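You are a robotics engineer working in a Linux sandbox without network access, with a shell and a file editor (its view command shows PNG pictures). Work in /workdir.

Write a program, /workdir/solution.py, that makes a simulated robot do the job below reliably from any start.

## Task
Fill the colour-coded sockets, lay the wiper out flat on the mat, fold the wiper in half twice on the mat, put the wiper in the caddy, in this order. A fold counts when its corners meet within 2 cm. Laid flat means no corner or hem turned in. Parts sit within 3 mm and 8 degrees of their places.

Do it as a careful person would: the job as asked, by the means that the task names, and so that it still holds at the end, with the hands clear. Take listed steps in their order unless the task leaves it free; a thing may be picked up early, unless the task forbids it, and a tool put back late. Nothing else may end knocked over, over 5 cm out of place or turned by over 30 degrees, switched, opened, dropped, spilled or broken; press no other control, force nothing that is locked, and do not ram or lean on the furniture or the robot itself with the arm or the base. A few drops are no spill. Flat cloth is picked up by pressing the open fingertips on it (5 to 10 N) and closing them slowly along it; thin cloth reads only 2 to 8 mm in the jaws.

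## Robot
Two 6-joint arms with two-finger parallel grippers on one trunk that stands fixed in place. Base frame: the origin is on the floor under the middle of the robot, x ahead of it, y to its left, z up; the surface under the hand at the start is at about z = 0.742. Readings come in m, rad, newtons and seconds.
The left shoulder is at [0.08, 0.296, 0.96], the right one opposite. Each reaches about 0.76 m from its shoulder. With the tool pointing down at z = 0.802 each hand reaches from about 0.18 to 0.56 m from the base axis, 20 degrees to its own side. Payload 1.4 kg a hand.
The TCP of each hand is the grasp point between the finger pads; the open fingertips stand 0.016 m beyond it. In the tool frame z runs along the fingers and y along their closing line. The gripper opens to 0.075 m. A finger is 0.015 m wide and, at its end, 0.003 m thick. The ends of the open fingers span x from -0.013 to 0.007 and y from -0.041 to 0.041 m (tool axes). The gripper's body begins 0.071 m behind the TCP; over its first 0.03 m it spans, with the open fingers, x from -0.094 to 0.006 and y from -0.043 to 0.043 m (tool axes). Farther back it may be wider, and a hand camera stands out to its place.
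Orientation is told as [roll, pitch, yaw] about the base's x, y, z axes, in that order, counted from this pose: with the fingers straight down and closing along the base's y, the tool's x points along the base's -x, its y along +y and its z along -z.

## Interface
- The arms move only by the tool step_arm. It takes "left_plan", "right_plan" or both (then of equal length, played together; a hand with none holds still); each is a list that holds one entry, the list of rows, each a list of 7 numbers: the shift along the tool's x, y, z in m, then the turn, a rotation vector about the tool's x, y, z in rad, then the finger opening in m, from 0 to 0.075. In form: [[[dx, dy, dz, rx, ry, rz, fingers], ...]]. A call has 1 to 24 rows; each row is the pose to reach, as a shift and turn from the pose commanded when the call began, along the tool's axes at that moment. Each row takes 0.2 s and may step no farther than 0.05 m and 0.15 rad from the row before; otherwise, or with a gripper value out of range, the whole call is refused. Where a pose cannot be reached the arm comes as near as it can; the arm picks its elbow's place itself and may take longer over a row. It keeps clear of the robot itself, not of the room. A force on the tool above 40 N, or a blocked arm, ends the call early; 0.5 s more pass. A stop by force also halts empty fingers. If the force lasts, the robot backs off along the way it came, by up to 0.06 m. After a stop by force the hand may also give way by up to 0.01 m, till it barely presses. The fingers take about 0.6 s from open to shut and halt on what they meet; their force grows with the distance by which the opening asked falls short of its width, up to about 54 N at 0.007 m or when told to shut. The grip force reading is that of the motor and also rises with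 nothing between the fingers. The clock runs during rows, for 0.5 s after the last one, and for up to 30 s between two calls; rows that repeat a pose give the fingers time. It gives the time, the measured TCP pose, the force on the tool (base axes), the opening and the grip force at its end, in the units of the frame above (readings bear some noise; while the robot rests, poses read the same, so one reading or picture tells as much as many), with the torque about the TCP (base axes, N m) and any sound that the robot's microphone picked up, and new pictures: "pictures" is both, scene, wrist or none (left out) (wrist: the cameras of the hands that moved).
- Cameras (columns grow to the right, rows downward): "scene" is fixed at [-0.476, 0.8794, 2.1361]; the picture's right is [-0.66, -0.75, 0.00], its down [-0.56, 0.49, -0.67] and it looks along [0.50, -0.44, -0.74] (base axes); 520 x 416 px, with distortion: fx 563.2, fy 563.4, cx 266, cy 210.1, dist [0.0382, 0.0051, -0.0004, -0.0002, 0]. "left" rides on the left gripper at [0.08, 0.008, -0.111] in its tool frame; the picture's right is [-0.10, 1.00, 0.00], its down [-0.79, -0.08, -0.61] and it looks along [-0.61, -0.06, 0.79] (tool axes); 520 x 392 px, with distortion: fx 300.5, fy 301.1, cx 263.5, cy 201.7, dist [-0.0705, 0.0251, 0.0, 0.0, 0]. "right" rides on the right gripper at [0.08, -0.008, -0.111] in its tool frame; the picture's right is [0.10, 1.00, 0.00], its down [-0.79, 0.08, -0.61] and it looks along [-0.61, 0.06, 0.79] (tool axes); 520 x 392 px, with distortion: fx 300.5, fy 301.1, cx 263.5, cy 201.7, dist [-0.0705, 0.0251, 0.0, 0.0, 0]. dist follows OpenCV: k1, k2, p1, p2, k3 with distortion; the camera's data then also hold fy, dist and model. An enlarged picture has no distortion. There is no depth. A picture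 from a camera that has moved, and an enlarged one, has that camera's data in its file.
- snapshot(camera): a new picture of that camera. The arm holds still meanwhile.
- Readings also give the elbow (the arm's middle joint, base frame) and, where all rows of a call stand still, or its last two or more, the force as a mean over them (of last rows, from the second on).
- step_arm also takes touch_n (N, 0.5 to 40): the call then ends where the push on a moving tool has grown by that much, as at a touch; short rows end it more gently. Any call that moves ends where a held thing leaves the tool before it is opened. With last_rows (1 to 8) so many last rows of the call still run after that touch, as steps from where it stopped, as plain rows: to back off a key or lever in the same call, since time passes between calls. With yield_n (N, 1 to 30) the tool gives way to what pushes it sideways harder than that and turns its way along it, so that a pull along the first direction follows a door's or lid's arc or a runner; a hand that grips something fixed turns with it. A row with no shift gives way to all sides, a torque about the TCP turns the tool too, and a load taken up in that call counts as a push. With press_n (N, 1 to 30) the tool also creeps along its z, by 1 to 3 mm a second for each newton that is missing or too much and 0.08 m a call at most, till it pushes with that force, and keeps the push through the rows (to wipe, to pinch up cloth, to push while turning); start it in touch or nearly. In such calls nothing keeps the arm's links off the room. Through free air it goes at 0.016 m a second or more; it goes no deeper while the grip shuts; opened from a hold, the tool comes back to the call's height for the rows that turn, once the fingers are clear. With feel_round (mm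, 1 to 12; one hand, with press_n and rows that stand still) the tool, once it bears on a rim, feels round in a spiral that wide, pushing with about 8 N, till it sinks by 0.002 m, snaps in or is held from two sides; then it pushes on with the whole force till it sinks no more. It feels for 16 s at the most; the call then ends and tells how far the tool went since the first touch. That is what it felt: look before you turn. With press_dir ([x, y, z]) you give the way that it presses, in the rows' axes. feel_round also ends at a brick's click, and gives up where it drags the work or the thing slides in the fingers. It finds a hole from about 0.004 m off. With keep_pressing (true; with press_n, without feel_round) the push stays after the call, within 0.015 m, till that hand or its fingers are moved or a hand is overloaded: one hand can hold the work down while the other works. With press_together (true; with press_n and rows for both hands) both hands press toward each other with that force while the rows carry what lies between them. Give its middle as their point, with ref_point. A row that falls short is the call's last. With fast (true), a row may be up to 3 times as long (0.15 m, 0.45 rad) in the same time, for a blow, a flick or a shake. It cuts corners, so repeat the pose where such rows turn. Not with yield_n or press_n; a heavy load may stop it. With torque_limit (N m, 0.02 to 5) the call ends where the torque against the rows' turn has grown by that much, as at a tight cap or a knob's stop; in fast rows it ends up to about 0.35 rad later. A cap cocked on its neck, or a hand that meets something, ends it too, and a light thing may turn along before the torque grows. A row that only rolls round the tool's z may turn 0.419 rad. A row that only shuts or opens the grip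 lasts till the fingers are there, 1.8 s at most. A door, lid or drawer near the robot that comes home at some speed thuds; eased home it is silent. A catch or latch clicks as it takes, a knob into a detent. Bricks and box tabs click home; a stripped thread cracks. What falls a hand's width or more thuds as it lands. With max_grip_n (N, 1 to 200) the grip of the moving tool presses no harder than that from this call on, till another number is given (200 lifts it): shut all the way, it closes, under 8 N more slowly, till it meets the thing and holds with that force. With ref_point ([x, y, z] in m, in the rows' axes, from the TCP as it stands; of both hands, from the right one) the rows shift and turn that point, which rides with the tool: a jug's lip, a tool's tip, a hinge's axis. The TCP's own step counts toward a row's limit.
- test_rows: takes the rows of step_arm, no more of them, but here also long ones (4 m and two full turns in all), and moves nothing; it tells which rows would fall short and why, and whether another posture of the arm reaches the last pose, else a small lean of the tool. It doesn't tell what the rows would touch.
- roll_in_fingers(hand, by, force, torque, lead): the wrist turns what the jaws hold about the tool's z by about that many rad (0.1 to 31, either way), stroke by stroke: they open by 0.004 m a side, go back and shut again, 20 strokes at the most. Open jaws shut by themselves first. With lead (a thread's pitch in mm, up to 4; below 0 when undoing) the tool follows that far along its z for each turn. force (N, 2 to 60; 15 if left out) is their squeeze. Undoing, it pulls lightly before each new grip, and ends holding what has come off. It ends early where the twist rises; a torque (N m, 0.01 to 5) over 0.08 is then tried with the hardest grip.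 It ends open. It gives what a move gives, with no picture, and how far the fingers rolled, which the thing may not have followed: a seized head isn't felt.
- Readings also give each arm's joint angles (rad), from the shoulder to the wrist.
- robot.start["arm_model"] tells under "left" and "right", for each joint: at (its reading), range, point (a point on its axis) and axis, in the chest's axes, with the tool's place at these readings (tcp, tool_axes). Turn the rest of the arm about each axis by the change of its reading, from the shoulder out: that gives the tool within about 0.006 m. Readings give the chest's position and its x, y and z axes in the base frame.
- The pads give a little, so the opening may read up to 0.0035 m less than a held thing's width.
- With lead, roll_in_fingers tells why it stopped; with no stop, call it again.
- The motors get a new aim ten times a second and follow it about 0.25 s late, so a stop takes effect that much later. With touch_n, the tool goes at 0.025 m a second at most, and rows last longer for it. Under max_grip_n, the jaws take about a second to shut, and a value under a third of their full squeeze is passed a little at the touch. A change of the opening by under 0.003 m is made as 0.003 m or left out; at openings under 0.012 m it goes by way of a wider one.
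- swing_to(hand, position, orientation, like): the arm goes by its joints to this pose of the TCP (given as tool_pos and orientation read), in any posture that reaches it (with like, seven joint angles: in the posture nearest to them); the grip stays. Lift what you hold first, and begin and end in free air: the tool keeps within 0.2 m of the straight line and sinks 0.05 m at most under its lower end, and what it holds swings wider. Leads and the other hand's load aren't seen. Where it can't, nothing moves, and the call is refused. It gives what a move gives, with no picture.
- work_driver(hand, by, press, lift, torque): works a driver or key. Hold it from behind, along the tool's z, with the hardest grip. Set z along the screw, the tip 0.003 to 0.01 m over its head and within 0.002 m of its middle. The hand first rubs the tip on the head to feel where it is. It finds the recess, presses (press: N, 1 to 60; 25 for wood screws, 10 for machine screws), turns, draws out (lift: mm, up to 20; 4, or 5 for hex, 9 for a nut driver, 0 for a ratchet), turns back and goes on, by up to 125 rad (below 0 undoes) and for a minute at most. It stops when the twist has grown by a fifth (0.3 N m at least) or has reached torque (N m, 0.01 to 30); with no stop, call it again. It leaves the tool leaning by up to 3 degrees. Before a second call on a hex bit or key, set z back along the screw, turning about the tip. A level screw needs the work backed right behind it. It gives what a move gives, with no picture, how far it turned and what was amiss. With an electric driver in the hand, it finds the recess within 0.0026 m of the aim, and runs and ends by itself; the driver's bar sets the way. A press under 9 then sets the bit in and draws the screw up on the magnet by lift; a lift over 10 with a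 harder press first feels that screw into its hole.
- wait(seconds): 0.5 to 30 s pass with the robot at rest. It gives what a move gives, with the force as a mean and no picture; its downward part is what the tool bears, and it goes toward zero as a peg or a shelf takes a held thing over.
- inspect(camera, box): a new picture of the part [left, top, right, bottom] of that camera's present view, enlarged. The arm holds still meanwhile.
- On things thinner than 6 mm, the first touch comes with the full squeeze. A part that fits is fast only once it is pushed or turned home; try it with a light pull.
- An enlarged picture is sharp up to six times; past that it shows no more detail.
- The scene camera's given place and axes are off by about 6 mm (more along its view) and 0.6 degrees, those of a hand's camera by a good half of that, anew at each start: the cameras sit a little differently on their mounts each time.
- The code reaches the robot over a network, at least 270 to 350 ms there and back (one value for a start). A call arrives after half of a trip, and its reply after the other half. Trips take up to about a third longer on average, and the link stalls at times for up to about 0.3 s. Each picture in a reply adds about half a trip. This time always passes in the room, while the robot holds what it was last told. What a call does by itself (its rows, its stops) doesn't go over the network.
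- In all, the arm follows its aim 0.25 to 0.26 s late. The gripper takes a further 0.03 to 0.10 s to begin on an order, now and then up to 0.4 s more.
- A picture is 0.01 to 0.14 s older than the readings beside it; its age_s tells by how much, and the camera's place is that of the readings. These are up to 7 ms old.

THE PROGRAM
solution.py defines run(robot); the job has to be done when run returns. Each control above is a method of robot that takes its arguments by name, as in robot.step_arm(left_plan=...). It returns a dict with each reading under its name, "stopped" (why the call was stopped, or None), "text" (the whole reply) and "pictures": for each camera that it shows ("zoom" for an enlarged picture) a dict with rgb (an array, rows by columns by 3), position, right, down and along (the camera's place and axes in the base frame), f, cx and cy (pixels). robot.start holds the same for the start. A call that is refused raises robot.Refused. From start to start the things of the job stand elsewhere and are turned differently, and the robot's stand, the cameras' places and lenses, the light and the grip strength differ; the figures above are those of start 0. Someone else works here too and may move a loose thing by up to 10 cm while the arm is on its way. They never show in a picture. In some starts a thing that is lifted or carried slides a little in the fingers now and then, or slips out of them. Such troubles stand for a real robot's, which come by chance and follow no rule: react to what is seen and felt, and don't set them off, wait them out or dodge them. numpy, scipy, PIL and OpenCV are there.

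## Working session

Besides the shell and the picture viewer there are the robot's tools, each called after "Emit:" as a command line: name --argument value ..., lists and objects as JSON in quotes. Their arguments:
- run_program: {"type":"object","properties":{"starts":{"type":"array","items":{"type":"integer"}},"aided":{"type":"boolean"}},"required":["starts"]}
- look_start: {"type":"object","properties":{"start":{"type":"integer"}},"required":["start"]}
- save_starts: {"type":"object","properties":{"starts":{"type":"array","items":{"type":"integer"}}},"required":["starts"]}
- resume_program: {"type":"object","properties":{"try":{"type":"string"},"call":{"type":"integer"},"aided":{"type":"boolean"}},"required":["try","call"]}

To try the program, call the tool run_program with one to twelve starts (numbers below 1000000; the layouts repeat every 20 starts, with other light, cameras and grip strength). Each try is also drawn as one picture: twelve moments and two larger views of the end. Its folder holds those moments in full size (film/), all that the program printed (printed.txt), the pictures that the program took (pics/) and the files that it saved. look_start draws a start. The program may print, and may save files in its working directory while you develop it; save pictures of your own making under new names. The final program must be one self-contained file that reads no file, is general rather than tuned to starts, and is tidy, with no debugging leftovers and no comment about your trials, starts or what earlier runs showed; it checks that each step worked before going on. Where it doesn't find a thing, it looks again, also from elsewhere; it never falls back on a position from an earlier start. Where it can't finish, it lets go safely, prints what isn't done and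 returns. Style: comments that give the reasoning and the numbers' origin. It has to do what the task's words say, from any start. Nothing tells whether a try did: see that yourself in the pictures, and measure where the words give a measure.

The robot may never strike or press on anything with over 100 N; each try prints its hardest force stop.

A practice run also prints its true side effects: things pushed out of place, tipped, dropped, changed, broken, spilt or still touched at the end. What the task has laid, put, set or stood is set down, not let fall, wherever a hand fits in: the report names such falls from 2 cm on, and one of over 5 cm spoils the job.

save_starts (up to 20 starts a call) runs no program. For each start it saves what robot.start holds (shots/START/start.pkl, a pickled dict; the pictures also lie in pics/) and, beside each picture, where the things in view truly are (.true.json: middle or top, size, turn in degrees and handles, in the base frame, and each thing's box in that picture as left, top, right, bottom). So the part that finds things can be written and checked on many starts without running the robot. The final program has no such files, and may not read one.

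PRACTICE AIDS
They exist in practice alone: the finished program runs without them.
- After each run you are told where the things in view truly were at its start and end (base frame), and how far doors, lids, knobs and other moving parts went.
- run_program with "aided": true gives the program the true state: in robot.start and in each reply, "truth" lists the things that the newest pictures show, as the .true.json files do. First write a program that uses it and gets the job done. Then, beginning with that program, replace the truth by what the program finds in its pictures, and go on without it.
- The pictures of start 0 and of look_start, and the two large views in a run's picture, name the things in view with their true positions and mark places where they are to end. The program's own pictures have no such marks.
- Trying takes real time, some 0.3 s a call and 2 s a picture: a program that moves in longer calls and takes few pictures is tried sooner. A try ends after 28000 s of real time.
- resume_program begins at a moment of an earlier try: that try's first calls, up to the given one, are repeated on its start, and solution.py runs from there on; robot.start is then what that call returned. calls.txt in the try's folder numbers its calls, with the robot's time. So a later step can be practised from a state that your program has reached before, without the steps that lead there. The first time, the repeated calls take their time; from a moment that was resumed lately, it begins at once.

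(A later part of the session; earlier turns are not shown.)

View /workdir/tmp/a.png

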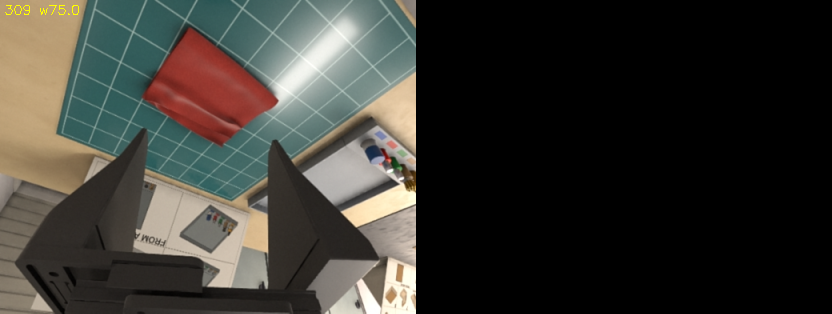

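```bash
cd /workdir; wc -l src/*.py; cat mk.sh; cat src/65_folding.py
```

```text
   170 src/10_geometry.py
    84 src/15_vision.py
   365 src/20_arm.py
   199 src/30_mat.py
   262 src/50_parts.py
   363 src/55_kitting.py
   112 src/60_wiper.py
   563 src/65_folding.py
    23 src/90_run.py
  2141 total
#!/bin/bash
# mk.sh exp.py... -> solution.py with the dev harness ; lib.py for offline use
cat src/[1-8]*.py > lib.py
cat lib.py dev.py "$@" > solution.py
python3 -m py_compile solution.py


# ---------------------------------------------------------------------------------------------
# Steps 2 to 4: the wiper is laid out, folded twice and put away
# ---------------------------------------------------------------------------------------------

# Least widths in the fingers.  Empty they read 0, on a pleat of one layer 1.7 to 2.6 mm, of two layers 3.5 or more.
ONE_PLEAT, TWO_PLEATS = 0.0012, 0.0028
OVER_RIM = STRIP_Z + 0.032      # held any lower, the drooping packet pushes the caddy along
P = dict(li=0.021, ri=0.021, re=0, tl=0.45, tr=0.45, rel=((0.002, 0.016), (0.013, 0.028)), slant=0, roll=0.9, g1=0.04, F1=7, hem=0.003, g=0.04, edge=-0.005, F=8, used=0.040, brush=0.035, sz=0.002, d1=0.01, d2=0.016, r2=0.0, up=0.032)


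def touching(xy, R):
    """Where the fingertips rest on cloth; a leaning tip meets it with its edge, 7 mm off its line."""
    return at(xy, MAT_Z + 0.001 + 0.007 * abs(R[2, 0]))


def facing_in(ahead, side, lean=0.0):
    """Axes of a hand that faces the other one and closes along `ahead`; leaning that way, it reaches farther.

    Tilted by 0.45, the two grippers' bodies stay 3 cm apart when their tips are 13 cm apart.
    """
    return turn(-lean * at(across(ahead), 0)) @ tool(angle_of(-side * across(ahead)), P['tl'] if side > 0 else P['tr'])


def polyline(corners, steps):
    """Rows along straight pieces between corners, no entry changing by more than its step."""
    corners = np.array(corners, float)
    return [row for a, b in zip(corners, corners[1:])
            for row in np.linspace(a, b, int(np.max(np.abs(b - a) / steps)) + 2)[1:]]


class Folding:
    def __init__(self, rig, kitting):
        self.rig, self.kitting = rig, kitting
        self.near_edge, self.right_edge = rig.mat - MAT_HALF
        self.place = rig.mat + [-0.03, -0.33]       # where the wiper is expected
        self.ahead = np.array([1.0, 0.0])           # about the direction of its long side as it lay flat
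        self.z = HEM_Z                              # the height of its outline
        self.smoothed = self.caddy_seen = False
        self.doubts = 0                             # looks in a row that couldn't make out its shape

    # -- Looking

    def view(self, arm, target):
        """A picture with the target in the part of it that the fingers leave free; after a doubt, from elsewhere."""
        yaw, height = arm.outward(target) + 0.3 * self.doubts * (-1) ** self.doubts, 0.96 - 0.02 * self.doubts
        for tilt in np.arange(-0.1, 0.7, 0.1):
            R = tool(yaw, tilt)
            p = at(target + target - arm.camera_at(at(target, height), R).on_plane([260, 120], MAT_Z), height)
            while p[0] < 0.25:      # keeps the camera off the robot's own deck
                p[0] += 0.01
            if arm.ease(p, R) > 0.03:
                self.rig.fly({arm: (p, R, OPEN)}, hold=1)
                return [self.rig.look(arm)]
        return []

    def survey(self):
        """Finds the wiper, and looks from more places until its whole hem has been seen."""
        arm, z = self.rig.left if self.place[1] > self.rig.mat[1] + 0.15 else self.rig.right, self.z
        self.clear_for(arm)
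        cameras = self.view(arm, self.place)
        search = [self.place + shift for shift in ([0, -0.2], [0.15, 0], [0, 0.2], [-0.15, 0])] + [self.rig.mat]
        for _ in range(8):
            outline = Outline(cameras, self.place, z) if cameras else None
            if outline and outline.found:
                self.place = outline.centre
                if len(outline.unseen) < 4:
                    break
                # The next view is aimed where most of the hem is still hidden.
                target = outline.unseen[(dist(outline.unseen[:, None], outline.unseen) < 0.1).sum(1).argmax()]
            elif search:
                target = search.pop(0)
            cameras += self.view(arm, target)
        if not (outline and outline.found):
            raise Unfinished("the wiper is nowhere to be seen")
        self.ahead = outline.facing(self.ahead).ahead
        return outline

    def clear_for(self, arm):
        other = self.rig.right if arm is self.rig.left else self.rig.left
        if other.pose[0][1] * other.side < 0.4:
            park(self.rig, other)

    # -- Touching

    def hover(self, spots, opening, outline):
        """Goes above {arm: (place, axes)}, and checks from there that the wiper is still as the outline has it."""
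        self.rig.fly({arm: (at(xy, MAT_Z + 0.06), R, opening) for arm, (xy, R) in spots.items()}, hold=1)
        cameras = [self.rig.look(arm) for arm in spots]
        if not all(outline.agrees(camera) for camera in cameras):
            raise Unfinished("the wiper is no longer where it was")
        return cameras

    def press(self, spots, opening, force):
        """Sets open fingertips down at {arm: (place, axes)}; returns the places commanded."""
        self.rig.fly({arm: (touching(xy, R) + 0.012 * UP, R, opening) for arm, (xy, R) in spots.items()}, pace=0.015)
        aims = {arm: touching(xy + 0.7 * (xy - arm.pose[0][:2]), R) for arm, (xy, R) in spots.items()}
        self.go({arm: [(aims[arm], R, opening, force * share) for share in (0, 0.3, 0.6, 1, 1)]
                 for arm, (_, R) in spots.items()})
        return aims

    def go(self, paths):
        stopped = self.rig.follow(paths)
        if stopped:
            raise Unfinished(f"a move with the wiper was cut short: {stopped}")

    def pinch(self, spots, opening, force, sound, shift=(0, 0)):
        """Presses on the wiper and closes slowly along it, while the hands move by `shift`.

        Unless each hand's hold is then `sound`, the fingers smooth the cloth out again.
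        """
        aims = self.press(spots, opening, force)

        def paths(rows):
            return {arm: [(aims[arm] + at(shift, 0) * (1 - gap / opening), R, gap, force * share) for gap, share in rows]
                    for arm, (_, R) in spots.items()}

        for _ in range(4):
            # A pleat that buckles between the fingers can be taken for a lost hold, which ends the call.
            gap = min(arm.width for arm in spots)
            if not self.rig.follow(paths([(gap, 1)] + polyline([(gap, 1), (0, 1)], 0.0045) + [(0, 1)] * 3)):
                break
        self.widths = [round(arm.width * 1e3, 1) for arm in spots]
        if not all([sound(arm) for arm in spots]):
            self.rig.follow(paths(polyline([(0, 1), (opening, 1), (opening, 0)], [0.0045, 0.5])))
            raise Unfinished("the fingers didn't catch a clean pleat")
        self.go(paths([(0, 0.5), (0, 0)]))

    def even_pleat(self, arm):
        """Whether the hem lies flat on both sides of the shut fingers; a fingertip can ruck up a second pleat."""
        p, R = arm.pose
        steps = plane_grid([0, 0.025], [0.04, 0.02], 0.001)
        red = red_on_plane([self.rig.look(arm)], at(p[:2] + steps @ unit(R[:2, [1, 0]].T), HEM_Z))[1]
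        hem = (red * steps[..., 1]).max(1)[np.abs(steps[:, 0, 0]) > 0.012]
        self.mark(f'even{np.ptp(hem)*1e3:.0f}')
        return arm.width > ONE_PLEAT and np.ptp(hem) < 0.009

    def check_hold(self, arms):
        for arm in arms:
            if arm.width < ONE_PLEAT:
                raise Unfinished(f"the {arm.name} hand has no hold on the wiper")

    def rise(self, *arms):
        self.rig.withdraw(arms, 0.8, pace=0.015)

    def tilt_for(self, arm, spots, turns):
        """The yaws and the least tilt with which a hand follows these spots on the mat and turns."""
        yaws = turns + np.mean([arm.outward(xy) for xy in spots] - turns)
        some = np.linspace(0, len(spots) - 1, 4).astype(int)
        return yaws, max(arm.least_tilt([at(spots[i], MAT_Z), at(spots[i], MAT_Z + 0.06)], yaws[i]) for i in some)

    def drag(self, arm, outline, spots, yaws, tilt, opening):
        """Slides the wiper under open fingertips, which go through the spots and yaws.

        They hold it better than the mat does, so it follows them like a card.
        """
        start = {arm: (spots[0], tool(yaws[0], tilt))}
        self.hover(start, opening, outline)
        self.press(start, opening, 3)
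        R = tool(yaws[-1], tilt)
        self.go({arm: [(touching(xy, R), tool(yaw, tilt), opening, 3) for xy, yaw in zip(spots, yaws)]})
        # Friction leaves the soft arm about 8 mm behind.
        end = touching(2 * spots[-1] - arm.pose[0][:2], R)
        self.go({arm: [(end, R, opening, 3)] * 2 + [(touching(spots[-1], R), R, opening, 0)]})
        self.rise(arm)
        self.place = spots[-1] + turned(outline.centre - spots[0], yaws[-1] - yaws[0])
        self.ahead = turned(outline.ahead, yaws[-1] - yaws[0])

    def slide(self, outline, offset, stations):
        """Slides the folded wiper, held at an offset from its centre, through (x, y, turn) stations."""
        stations = [(*outline.centre, 0)] + stations
        rows = np.array(stations[:1] + polyline(stations, [0.015, 0.015, 0.08]))
        spots = rows[:, :2] + turned(offset, rows[:, 2])
        self.drag(self.rig.right, outline, spots, *self.tilt_for(self.rig.right, spots, rows[:, 2]), OPEN)

    def tow(self, outline, goal, angle):
        """Draws the flat wiper to a goal and turns it by an angle.

        One layer buckles if it is pushed or twisted.  So it is held far to the front, at a spot
        behind which it swings by the angle of its own accord, as a trailer does.
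        """
        holds = plane_grid([0, 0], outline.size / 2 - 0.026, 0.01).reshape(-1, 2) @ [outline.ahead, outline.left]
        travels = goal + turned(holds, angle) - outline.centre - holds
        shares = np.linspace(0, 1, int(dist(travels, 0).max() / 0.015) + 3)
        spots, turns = outline.centre + holds + shares[:, None, None] * travels, np.zeros((len(shares), len(holds)))
        for i in range(1, len(shares)):
            # 0.008 m2 stands for the wiper's size; it comes from summing the friction over its area.
            levers = (across(turned(holds, turns[i - 1])) * travels).sum(1) * shares[1]
            turns[i] = turns[i - 1] + levers / (0.008 + dist(holds, 0) ** 2)
        # A pressing fingertip can catch on the mat's edge, so a hold ends before it would cross that.
        inside = (MAT_HALF - np.abs(spots - self.rig.mat)).min(-1)
        free = (inside * np.sign(inside[0]) > 0.019) & (spots[..., 0] > self.near_edge + 0.02)
        ends = np.cumprod(free & (dist(spots, self.rig.right.foot) < 0.61), 0).sum(0) - 1
        lead, length = (holds * unit(travels)).sum(1), dist(travels, 0) * shares[ends]
        cost = np.abs(angle - turns[ends, np.arange(len(ends))]) - 8 * lead * length + 20 * np.maximum(0.03 - lead, 0)
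        usable = np.nonzero((ends > 0) & (length > 0.015))[0]
        for i in usable[np.argsort(cost[usable])][:60:3]:
            way = spots[:ends[i] + 1, i]
            yaws, tilt = self.tilt_for(self.rig.right, way, turns[:ends[i] + 1, i])
            if tilt < 0.7:
                return self.drag(self.rig.right, outline, way, yaws, tilt, 0.016)
        raise Unfinished("the wiper is out of reach")

    # -- Step 2: flat on the mat

    def lay_out(self, outline):
        """One move toward the flat wiper's place on the mat; says whether it is there already.

        A hem that meets the mat's 2 mm step head on is turned under.  So one corner is lifted over
        the step, and the hem then climbs it slantwise, starting from that corner.
        """
        mat = self.rig.mat
        # At x = 0.48 both hands reach it well and have room to lay the first fold toward the robot.
        goal = np.array([np.clip(0.48, mat[0] - 0.04, mat[0] + 0.04), mat[1] - 0.03])
        angle, onto = angle_of(outline.ahead), outline.corners[[0, 3], 1] - self.right_edge
        if dist(outline.centre, goal) < 0.025 and abs(angle) < 0.15:
            return True
        # The far corner leads if it is the nearer to the mat, unless it would have to be lifted out of reach.
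        end = 1 if angle > 0 and (onto[1] > 0.004 or mat[0] < 0.5) else -1

        def slanted(least, x, pick, depth):
            """Tows until the hem slants by `least`, with the corner that `pick` picks so deep on the mat."""
            slant = end * max(end * angle, least) - angle
            offsets = turned(outline.corners - outline.centre, slant)
            self.tow(outline, np.array([max(x, self.near_edge + 0.02 - offsets[:, 0].min()),
                                        self.right_edge + depth - pick(offsets[[0, 3], 1])]), slant)

        # Drawn by its near corner, the wiper swings toward the table's edge; by its far one, out of reach.
        x = self.near_edge + 0.21 if end > 0 else goal[0]
        if onto.min() > 0.01:
            self.tow(outline, goal, -angle)
        elif onto.max() > 0.06:         # there is room for the fingers on the mat
            slanted(max(abs(angle), 0.3) + 0.1, outline.centre[0], min, 0.04)
        elif onto.max() > 0.004:
            slanted(0.3, outline.centre[0], max, 0.095)
        elif onto.max() < -0.06 or end * angle < 0.05 or end * (outline.centre[0] - x) > 0.04:
            slanted(0.15, x, max, -0.025)
        else:
            self.lift_corner(outline, end, 0.07 - onto.max())
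        return False

    def stretch(self, outline):
        """Draws a pleat out of the unfolded wiper, by one end of the side that has lost most length."""
        arm, ends, options = self.rig.right, np.roll(outline.corners, -1, 0), []
        lost = WIPER[[1, 0, 1, 0]] - dist(outline.corners, ends)
        a, b = outline.corners[lost.argmax()], ends[lost.argmax()]
        for end, way in ((a, unit(a - b)), (b, unit(b - a))):
            spots = end + 0.03 * across(unit(b - a)) + np.linspace(-0.04, lost.max() - 0.02, 7)[:, None] * way
            yaws, tilt = self.tilt_for(arm, spots, np.zeros(len(spots)))
            inside = (MAT_HALF - np.abs(spots - self.rig.mat)).min(1)
            options.append((min((inside * np.sign(inside[0])).min(), 0.04) - 0.1 * tilt, spots, yaws, tilt))
        self.drag(arm, outline, *max(options, key=lambda option: option[0])[1:], 0.016)

    def lift_corner(self, outline, end, by):
        """Pinches up the near (-1) or far (1) left corner, and lays it down again farther to the left."""
        arm, left, yaw = self.rig.right, outline.left, angle_of(outline.ahead)
        corner, inset = outline.corners[3 * (end > 0)], 0.022 * end * outline.ahead + 0.027 * left
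        swing = 2.5 * end * by      # rad a metre: see tow
        R = tool(yaw, max(arm.least_tilt([at(corner - inset + [0, k * by], MAT_Z + z) for z in (0, 0.06)], yaw + k * swing)
< truncated lines 277-310 >
...eir hems are first brushed along the mat until they trail, and
        # then kept taut on the way down; set down slack, the lower hem would be rolled under.
        way = [(0, 0.18), (0, 0.17), (0.07, 0.137), (0.12, 0.1), (0.165, 0.052), (0.19, 0.015), (0.21, 0.006)]
        rows = polyline([(0, 0.005, 0)] + [(top - back, height, lean * (1 - back / 0.21)) for back, height in way],
                        [0.011, 0.011, 0.1])
        self.go({arm: [(at(xy + shift * ahead, MAT_Z + height), facing_in(ahead, arm.side, lean), 0)
                       for shift, height, lean in rows] for arm, xy in spots.items()})
        self.check_hold(spots)
        rig.grip({arm: 0.04 for arm in spots}, rows=4)
        self.rise(*spots)
        self.place = outline.centre + (top - 0.135) * ahead

    def turn_strip(self, outline):
        """Slides the strip to where the second fold is made: pointing ahead, its open side to the left."""
        # Nearer than 0.26 the hands would meet the robot's deck; farther left, the parts in their sockets.
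        goal = np.array([max(0.26, self.near_edge + 0.015) + WIPER[1] / 2, self.rig.mat[1]])
        angle = np.pi / 2 - angle_of(outline.ahead)
        if dist(outline.centre, goal) < 0.014 and abs(angle) < 0.1:
            return True
        # While it turns, its corners are to stay on the mat.
        pivot = np.maximum(goal, self.rig.mat - MAT_HALF + 0.175)
        stations = [(*pivot, 0), (*pivot, angle)] if abs(angle) > 0.3 else []
        self.slide(outline, np.zeros(2), stations + [(*goal, angle)])
        return False

    def fold_second(self, outline):
        """Carries the strip's near end over onto its far end."""
        rig, ahead, left = self.rig, -outline.left, outline.ahead
        near, far = outline.corners[[3, 0]].mean(0), outline.corners[[2, 1]]
        half = {rig.left: outline.size[0] / 2 - P['li'], rig.right: outline.size[0] / 2 - P['ri']}

        def hands(middle, left):
            return {arm: middle + arm.side * half[arm] * left - (arm is rig.right) * P['re'] * across(left) for arm in rig.arms}

        def rows(middle, left, height, lean, opening):
            return {arm: (at(xy, MAT_Z + height), facing_in(-across(left), arm.side, lean), opening)
                    for arm, xy in hands(middle, left).items()}

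        def swing(shares, end, end_left, lean):
            path = [rows(start + k * (end - start), unit(left + k * (end_left - left)),
                         0.006 + 0.008 * k + 0.15 * np.sqrt(k - k * k), lean * k, 0) for k in shares]
            self.go({arm: [row[arm] for row in path] for arm in rig.arms})
            self.check_hold(rig.arms)

        # The inner fingers pin the strip and the outer ones push its hem toward them: so both layers buckle.
        opening = P['g']
        start = near + (P['edge'] + opening) * ahead
        holds = {arm: (xy, facing_in(ahead, arm.side, 0.05)) for arm, xy in hands(start - opening / 2 * ahead, left).items()}
        self.hover(holds, opening, outline)
        self.pinch(holds, opening, P['F'], lambda arm: self.mark('p2') or arm.width > TWO_PLEATS, opening / 2 * ahead)
        self.mark('pinched')
        shares = (1 - np.cos(np.linspace(0, np.pi, 25)[1:])) / 2
        swing(shares[:11], far.mean(0) - P['used'] * ahead, left, 0)

        # Pinching draws the far end a centimetre or two out of place, so it is measured again from half way.
        far = np.array([corner_seen(rig.look(arm), xy, unit(ahead + arm.side * left)) for arm, xy in zip(rig.arms, far)])
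        self.mark('mid'+str((far*1e3).round().tolist()))
        end_left = unit(far[0] - far[1])
        ahead = -across(end_left)
        end = far.mean(0) - P['used'] * ahead
        lean = self.lean_for(hands(end, end_left), ahead, 0.012)
        swing(shares[11:], end, end_left, lean)
        self.mark('down'); self.mark('zz')

        # The hem stands up between the fingers.  The near one stays in front of it while they open, and
        # then passes on above it, so that it springs out flat.
        lean = self.lean_for(hands(end + 0.036 * ahead, end_left), ahead, 0.04)
        for shift, height in P['rel']:
            near = at(end + shift * ahead, height) + 0.0225 * at(np.cos(lean) * ahead, np.sin(lean))
            rig.fly(rows(near[:2], end_left, near[2], lean, 0.045), pace=0.005)
            self.mark('zz')
        self.mark('brushed')
        rig.fly(rows(end, end_left, 0.13, lean, None)); self.mark('zz'); SUM.append(f'lean{lean:.2f}')
        self.place, self.z, self.smoothed = end - 0.015 * ahead, PACKET_Z, False

    def turn_packet(self, outline):
        """Turns the packet so that its last fold faces the tray; says whether it does already."""
        angle = wrap(self.kitting.caddy.yaw - angle_of(outline.ahead))
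        if abs(angle) < 0.3:
            return True
        self.slide(outline, np.zeros(2), [(*outline.centre, angle)])
        return False

    def flatten_hem(self, outline):
        """Takes out the kink that the pinch leaves 15 mm from the upper hem.

        Pressed flat, the hem springs back to 45 degrees.  So it is bent the other way: one fingertip
        holds it down and draws it 12 mm toward the other, which raises a small arch at the kink.
        """
        arm, left, yaw = self.rig.right, outline.left, angle_of(outline.ahead)
        for hem in outline.corners[2] - 0.016 * outline.ahead, outline.corners[1] + 0.016 * outline.ahead:
            tilt = arm.least_tilt([at(hem + 0.05 * left, z) for z in (MAT_Z, MAT_Z + 0.06)], yaw, roll=-0.15)
            camera, = self.hover({arm: (hem, tool(yaw, tilt))}, 0.012, outline)
            pin = edge_seen(camera, hem, -left) + (0.034 + P['hem']) * left
            self.rig.fly({arm: (at(pin - 0.006 * left, MAT_Z + 0.035), tool(yaw, tilt, -0.15), None)})
            aim = self.press({arm: (pin - 0.006 * left, tool(yaw, tilt, -0.15))}, 0.012, 4)[arm] + 0.003 * UP
            # Rows are (opening, roll, force).  The lower finger pins the packet while the other lays the hem out.
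            rows = polyline([(0.012, -0.15, 4), (0.034, -0.15, 4), (0.034, 0, 4), (0.034, 0, 4), (0.023, 0, 4),
                             (0.023, 0, 4), (0.034, 0, 4), (0.034, 0, 0)], [0.003, 0.05, 1.5])
            self.go({arm: [(aim - at((gap - 0.012) / 2 * left, roll * gap / 2), tool(yaw, tilt, roll), gap, force)
                           for gap, roll, force in rows]})
            self.rise(arm)
            self.mark('flattened')

    # -- Step 4: into the caddy

    def tray_plan(self):
        """How far along the tray the packet is to lie, and the hand's tilts on the mat and in the tray.

        A tilted hand reaches farther, but its camera then hangs low over the parts in their sockets.
        """
        arm, caddy, options = self.rig.left, self.kitting.caddy, []
        for along in np.arange(0.13, 0.195, 0.01):      # the packet then has a centimetre to spare at each end
            def tilt(aside, least):
                return arm.least_tilt([at(caddy.place([along, aside]), z) for z in (TRAY_Z, OVER_RIM)], caddy.yaw, least)

            first = tilt(-0.135, 0)
            last = tilt(0.075, tilt(-0.05, max(first - 0.2, 0)))    # a greater change would twist the packet
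            room = min(hand_room(at(caddy.place([along, aside]), z), tool(caddy.yaw, last), 0.03, self.kitting.things())
                       for aside, z in ((-0.05, OVER_RIM), (0, STRIP_Z + 0.01), (0.04, TRAY_Z + 0.01), (0.07, TRAY_Z + 0.006)))
            options.append((min(room, 0.02) - 0.1 * first - 0.1 * abs(along - 0.15), along, first, last))
        return max(options)[1:]

    def line_up(self, outline):
        """Slides the packet abreast of the tray, with room for a leaning hand; says whether it is there already."""
        caddy = self.kitting.caddy
        goal, angle = caddy.place([self.tray_plan()[0], -0.355]), wrap(caddy.yaw - angle_of(outline.ahead))
        if np.all(np.abs(caddy.local(outline.centre) - caddy.local(goal)) < [0.015, 0.02]) and abs(angle) < 0.12:
            return True
        self.slide(outline, -0.025 * outline.ahead, [(*goal, angle)])
        return False

    def scoop(self, outline):
        """Takes the packet by its last fold.

        The fold is a loop whose tip stands 7 mm off the mat.  One finger slides under it like a
        spatula and the other comes down on it, so that no layer is shifted against another.
        """
        rig, arm, left, yaw = self.rig, self.rig.left, outline.left, angle_of(outline.ahead)
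        fold = outline.corners[[0, 3]].mean(0)
        # Rolled by 0.9, the gripper's body just clears the mat.  For more reach it comes in slantwise, not
        # tilted: a raised corner of the fingertip would dent the loop instead of passing under it.
        slant = arm.least_lean([at(fold - 0.03 * left, z) for z in (MAT_Z, OVER_RIM)], lambda slant: tool(yaw + slant, 0, -P['roll']), P['slant'])
        R = tool(yaw + slant, 0, -P['roll'])
        self.clear_for(arm)
        camera, = self.hover({arm: (fold + 0.02 * left, R)}, 0.028, outline)
        edge = edge_seen(camera, fold, left)

        def pose(gap, under, lag=0.0):
            """The hand with its lower fingertip so far under the fold, 1.5 mm off the mat: in touch it would dig in."""
            return touching(edge - under * left, R) + P['sz'] * UP - gap / 2 * R[:, 1] + lag, R, gap

        lag = np.zeros(3)
        for height in (0.008, 0.001):
            rig.fly({arm: pose(0.028, -0.01, lag + height * UP)}, pace=0.012)
            lag += 0.7 * (pose(0.028, -0.01, height * UP)[0] - arm.pose[0])
        self.mark('z')
        self.go({arm: [pose(gap, under, lag) for gap, under in polyline([(0.028, -0.01), (0.028, P['d1'])], [0.0045, 0.004])]})
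        self.mark('z')
        rows = polyline([(0.028, P['d1']), (0, P['d2'])], [0.0045, 0.004])
        self.go({arm: [pose(gap, under, lag) for gap, under in rows + rows[-1:] * 3]})
        self.mark('z')
        self.widths = [round(arm.width * 1e3, 1), round((edge - arm.pose[0][:2]) @ left * 1e3), round(float(slant), 2)]
        self.check_hold([arm])

    def put_away(self, outline):
        """Draws the packet by its last fold over the tray's rim, and lays it down inside."""
        rig, arm, caddy = self.rig, self.rig.left, self.kitting.caddy
        along, first, last = self.tray_plan()
        self.scoop(outline)
        self.mark(f'scooped')

        def clear(p, R, gap):
            """The pose, raised until the hand keeps off the parts."""
            while hand_room(p, R, gap, self.kitting.things()) < 0.008:
                p = p + 0.002 * UP
            return p, R, gap

        def inside(aside, z, tilt):
            return at(caddy.place([along, aside]), z), tool(caddy.yaw, tilt)

        poses = [(at(arm.pose[0], MAT_Z + 0.008), arm.pose[1]), inside(-0.135, OVER_RIM, first),
                 inside(-0.05, OVER_RIM, last), inside(0.058, TRAY_Z + 0.01, last)]
        self.caddy_seen = False
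        self.go({arm: [clear(*pose, 0) for pose in glide(poses, 0.012)]})
        self.mark(f'in {along:.2f} {first:.2f} {last:.2f}')
        self.check_hold([arm])
        # The inner finger stays where it is, and the outer one stops short of the wall.
        rig.move({arm: clear(*inside(0.068, TRAY_Z + 0.01, last), 0.024)}, pace=0.006, hold=2)
        self.rise(arm)
        self.place = caddy.place([along, 0])

    def settle(self, outline):
        """Slides a packet that lies across the rim on into the tray or, if it is mostly outside, back."""
        caddy = self.kitting.caddy
        along, first, last = self.tray_plan()
        here, aside = caddy.local(outline.centre)
        # It is held 4 cm off its middle, away from the rim, and no nearer to the parts than when it is put in.
        hold, goal, tilt = (0.04, 0.04, last) if aside > -0.1 else (-0.04, -0.25, first)
        rows = [(max(here, along), min(aside + hold, 0.06), 0),
                (along + max(along - here, 0), goal, wrap(caddy.yaw - angle_of(outline.ahead)))]
        rows = np.array(rows[:1] + polyline(rows, [0.015, 0.015, 0.08]))
        spots, yaws = caddy.place(rows[:, :2]), caddy.yaw + rows[:, 2] - rows[-1, 2] / 2
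        tilt = self.rig.left.least_tilt([at(xy, MAT_Z + z) for xy in spots[[0, -1]] for z in (0, 0.06)], caddy.yaw, tilt)
        self.drag(self.rig.left, outline, spots, yaws, tilt, 0.02)

    # -- The order of the work

    def recover(self):
        """After a mishap: lowers what is still held, lets go of it and gets the hands clear."""
        rig = self.rig
        for arm in rig.arms:
            p, R = arm.pose
            if arm.gap < 0.005 and arm.width > 0.001:
                rig.move({arm: (at(p, min(p[2], self.kitting.floor_at(p) + 0.012)), R, 0)}, pace=0.012)
        rig.grip({arm: max(arm.width, 0.03) for arm in rig.arms}, rows=4)
        self.rise(*rig.arms)
        rig.withdraw(rig.arms, 0.87)

    def advance(self):
        """Looks how far the work has got, and makes the next move; says whether it is all done."""
        outline, caddy = self.survey(), self.kitting.caddy
        self.mark('seen', outline)
        folds = outline.folds()
        if self.smoothed and not self.caddy_seen:
            self.kitting.run()      # makes sure of the parts again, and finds where the caddy now stands
            self.caddy_seen = True
        if self.smoothed and caddy.within(CADDY_BOX, outline.corners).any():
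            if folds == 2 and caddy.within(TRAY_BOX, outline.corners, 0.003).all():
                return True
            self.settle(outline)
        elif folds == 0:
            if self.lay_out(outline):
                self.fold_first(outline)
        elif folds == 1:
            if self.turn_strip(outline):
                self.fold_second(outline)
        elif folds is None and outline.area > 0.75 * WIPER.prod():
            self.stretch(outline)
        elif folds is None:
            self.doubts += 1
            raise Unfinished("the wiper lies neither flat nor evenly folded")
        elif not self.smoothed:
            if self.turn_packet(outline):
                self.flatten_hem(outline)
                self.smoothed = True
        elif self.line_up(outline):
            self.put_away(outline)
        self.doubts = 0
        return False

    def run(self):
        """Lays the wiper out, folds it twice and puts it away; without mishaps that takes about 12 moves."""
        shaken = False
        for _ in range(30):
            try:
                if shaken:
                    self.recover()
                shaken = False
                if self.advance():
                    return
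            except Unfinished as mishap:
                if self.doubts > 2:
                    raise
                print(f"trying again: {mishap}")
                shaken = True
        raise Unfinished("the wiper's moves don't lead to the goal")

    def mark(self, tag, outline=None):
        pass
```

```bash
cd /workdir; sed -n 272,315p src/65_folding.py; cat src/60_wiper.py src/90_run.py
```

```text
        self.go({arm: [(touching(goal + gap / 2 * (turned(left, swing) + [0, 0.7]), R_goal), R_goal, gap, force)
                       for gap, force in rows]})
        self.rise(arm)
        self.place, self.ahead = outline.centre + [swing / 8, by / 2], turned(outline.ahead, swing)

    # -- Step 3: the folds

    def lean_for(self, spots, ahead, height):
        return max(arm.least_lean([at(xy, MAT_Z + height)], lambda lean: facing_in(ahead, arm.side, lean))
                   for arm, xy in spots.items())

    def fold_first(self, outline):
        """Lifts the wiper by the middles of its long hems, so that the halves hang together, and lays it down."""
        rig, ahead = self.rig, outline.ahead
        # The near half goes underneath and loses 2 to 8 mm on the way, most on the left; the holds make up for it.
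        spots = {rig.left: outline.corners[[0, 3]].mean(0) - 0.025 * outline.left + 0.0035 * ahead,
                 rig.right: outline.corners[[1, 2]].mean(0) + 0.025 * outline.left + 0.001 * ahead}
        top = max(self.near_edge + 0.22 - outline.centre[0], 0.01)
        lean = self.lean_for({arm: xy + top * ahead for arm, xy in spots.items()}, ahead, 0.18)
        holds = {arm: (xy, facing_in(ahead, arm.side)) for arm, xy in spots.items()}
        self.hover(holds, P['g1'], outline)
        self.pinch(holds, P['g1'], P['F1'], self.even_pleat)
        # The halves hang 14 to 17 cm long.  Their hems are first brushed along the mat until they trail, and
        # then kept taut on the way down; set down slack, the lower hem would be rolled under.
        way = [(0, 0.18), (0, 0.17), (0.07, 0.137), (0.12, 0.1), (0.165, 0.052), (0.19, 0.015), (0.21, 0.006)]
        rows = polyline([(0, 0.005, 0)] + [(top - back, height, lean * (1 - back / 0.21)) for back, height in way],
                        [0.011, 0.011, 0.1])
        self.go({arm: [(at(xy + shift * ahead, MAT_Z + height), facing_in(ahead, arm.side, lean), 0)
                       for shift, height, lean in rows] for arm, xy in spots.items()})
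        self.check_hold(spots)
        rig.grip({arm: 0.04 for arm in spots}, rows=4)
        self.rise(*spots)
        self.place = outline.centre + (top - 0.135) * ahead

    def turn_strip(self, outline):
        """Slides the strip to where the second fold is made: pointing ahead, its open side to the left."""
        # Nearer than 0.26 the hands would meet the robot's deck; farther left, the parts in their sockets.
        goal = np.array([max(0.26, self.near_edge + 0.015) + WIPER[1] / 2, self.rig.mat[1]])
        angle = np.pi / 2 - angle_of(outline.ahead)
        if dist(outline.centre, goal) < 0.014 and abs(angle) < 0.1:
            return True
        # While it turns, its corners are to stay on the mat.
        pivot = np.maximum(goal, self.rig.mat - MAT_HALF + 0.175)
        stations = [(*pivot, 0), (*pivot, angle)] if abs(angle) > 0.3 else []


# ---------------------------------------------------------------------------------------------
# The wiper, as the cameras show it
# ---------------------------------------------------------------------------------------------

WIPER = np.array([0.338, 0.278])        # its sides, measured in pictures
HEM_Z = MAT_Z + 0.002
PACKET_Z = MAT_Z + 0.005


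def red_on_plane(cameras, points):
    """Which of the points the cameras see, and which of those as red."""
    seen = red = 0
    for camera in cameras:
        pixels = camera.pixel(points)
        # Glancing views blur the hem, so they count for less.
        weight = (sample(camera.clear, pixels) > 0.99) * (camera.p[2] - MAT_Z) / dist(points, camera.p) ** 3
        seen, red = seen + weight, red + weight * sample(colour_masks(camera.rgb)["red"], pixels)
    return seen > 0, red > 0.5 * seen


def corner_seen(camera, near, outward):
    """Where a picture shows a corner of the wiper that was within 4 cm of `near`."""
    grid = plane_grid(near, 0.05, 0.001)
    points = grid[opened(red_on_plane([camera], at(grid, HEM_Z))[1], 1)]
    if len(points) < 30:
        raise Unfinished("the wiper's end has been drawn away")
    return points[np.argsort(points @ outward)[-10:]].mean(0) + 0.002 * outward


def edge_seen(camera, near, outward):
    """Where a picture from straight above shows an edge of the packet that was within 2 cm of `near`."""
    steps = plane_grid([0, 0], [0.025, 0.01], 0.0005)
    seen, red = red_on_plane([camera], at(near + steps @ [outward, across(outward)], PACKET_Z))
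    if not 0.1 < red.mean() < 0.9 or seen.mean() < 0.95:
        raise Unfinished("the wiper's edge doesn't show")
    return near + 0.05 * (red.mean() - 0.5) * outward


class Outline:
    """The wiper seen from above, and the four-sided figure that fits it best."""

    def __init__(self, cameras, near, z=HEM_Z):
        grid = plane_grid(near, 0.4, 0.002)
        seen, red = red_on_plane(cameras, at(grid, z))
        pieces = ndimage.label(opened(red, 1))[0]
        cloth = ndimage.binary_fill_holes(pieces == np.bincount(pieces.ravel(), minlength=2)[1:].argmax() + 1)
        self.z, self.area = z, cloth.sum() * 0.002 ** 2
        self.found = self.area > 0.004      # the red gauge shows a third of that at most
        if not self.found:
            return
        around = grown(cloth, 1) & ~cloth
        self.points, self.unseen = grid[cloth], grid[around & ~seen]
        self.hem = grid[around & seen | cloth & grown(around & seen, 1)]

        box = cv2.boxPoints(cv2.minAreaRect(self.points.astype(np.float32))).astype(float)
        self.corners = box[np.argsort(np.arctan2(*(box - box.mean(0)).T[::-1]))]
        for scale in (0.008, 0.003):
            self.fit_sides(scale)
        self.centre = self.corners.mean(0)

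    def depths(self, points):
        """How far points lie inside each side."""
        inward = across(unit(np.roll(self.corners, -1, 0) - self.corners))
        return ((points[..., None, :] - self.corners) * inward).sum(-1)

    def fit_sides(self, scale):
        depths, lines = self.depths(self.hem), []
        for i, (a, b) in enumerate(zip(self.corners, np.roll(self.corners, -1, 0))):
            mine = depths.argmin(1) == i
            share, depth = (self.hem[mine] - a) @ (b - a) / dist(a, b) ** 2, depths[mine, i]
            ends = least_squares(lambda e: np.r_[e[0] + share * (e[1] - e[0]) - depth, 0.3 * e], [0, 0],
                                 loss="soft_l1", f_scale=scale, x_scale=0.01).x
            lines.append(np.cross(*at([a, b] + ends[:, None] * across(unit(b - a)), 1.0)))
        crossings = np.cross(np.roll(lines, 1, 0), lines)
        self.corners = crossings[:, :2] / crossings[:, 2:]

    def facing(self, ahead):
        """Orders the corners near left, near right, far right, far left, looking about along `ahead`."""
        first = np.argmax(unit(self.corners - np.roll(self.corners, 1, 0)) @ -ahead)
        self.corners = near_left, near_right, far_right, far_left = np.roll(self.corners, -first, 0)
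        along, aside = far_left + far_right - near_left - near_right, near_left + far_left - near_right - far_right
        self.size = np.array([dist(along, 0), dist(aside, 0)]) / 2
        self.ahead = unit(unit(along) - across(unit(aside)))
        self.left = across(self.ahead)
        return self

    def flaw(self):
        """How far the hem strays from the figure, and how much of each corner is missing."""
        return np.abs(self.depths(self.hem).min(1)).max(), dist(self.points[:, None], self.corners).min(0)

    def folds(self):
        """How often the wiper is folded, going by its size; None if it lies askew or crumpled."""
        stray, missing = self.flaw()
        for folds, size in enumerate((WIPER, WIPER * [0.5, 1], WIPER / 2)):
            if np.all(np.abs(self.size - size) < 0.016) and stray < 0.03 and missing.max() < 0.03:
                return folds
        return None

    def agrees(self, camera):
        """Whether a later picture still shows the wiper here, to within 8 mm."""
        grid, z = plane_grid(self.centre, 0.3, 0.004), self.z
        seen, red = red_on_plane([camera], at(grid, z))
        seen &= dist(grid, camera.p[:2]) < 1.2 * (camera.p[2] - z)
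        depth = self.depths(grid).min(-1)
        # Folds stand up to 22 mm high, and so hide more of the mat than they lie on.
        raised = self.depths(camera.on_plane(camera.pixel(at(grid, z)), z + 0.022)).min(-1)
        # Where it catches the light it is paler, yet still redder than the table or the mat.
        pale = camera.sample(tints(smooth(camera.rgb, 0.7))[0], at(grid, z)) > 0.25
        wrong = seen & np.where(red, np.maximum(depth, raised) < -0.008, ~pale & (depth > 0.008)) & (depth > -0.04)
        return wrong.sum() < 40


# ---------------------------------------------------------------------------------------------
# The job
# ---------------------------------------------------------------------------------------------

def run(robot):
    rig = Rig(robot)
    work = kitting = Kitting(rig)
    undone = "filling the sockets, and all that is to be done with the wiper"
    try:
        calibrate(rig)
        kitting.run()
        park(rig, rig.left)
        work, undone = Folding(rig, kitting), "getting the wiper, folded twice, into the caddy"
        work.run()
        print("done: the parts are in their sockets and the folded wiper is in the caddy")
    except Exception as reason:     # whatever has gone wrong, the hands must still let go and get clear
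        print(f"not done: {undone} ({reason})")
        with suppress(Unfinished):
            work.recover()
    with suppress(Unfinished):
        park(rig, *rig.arms)
```

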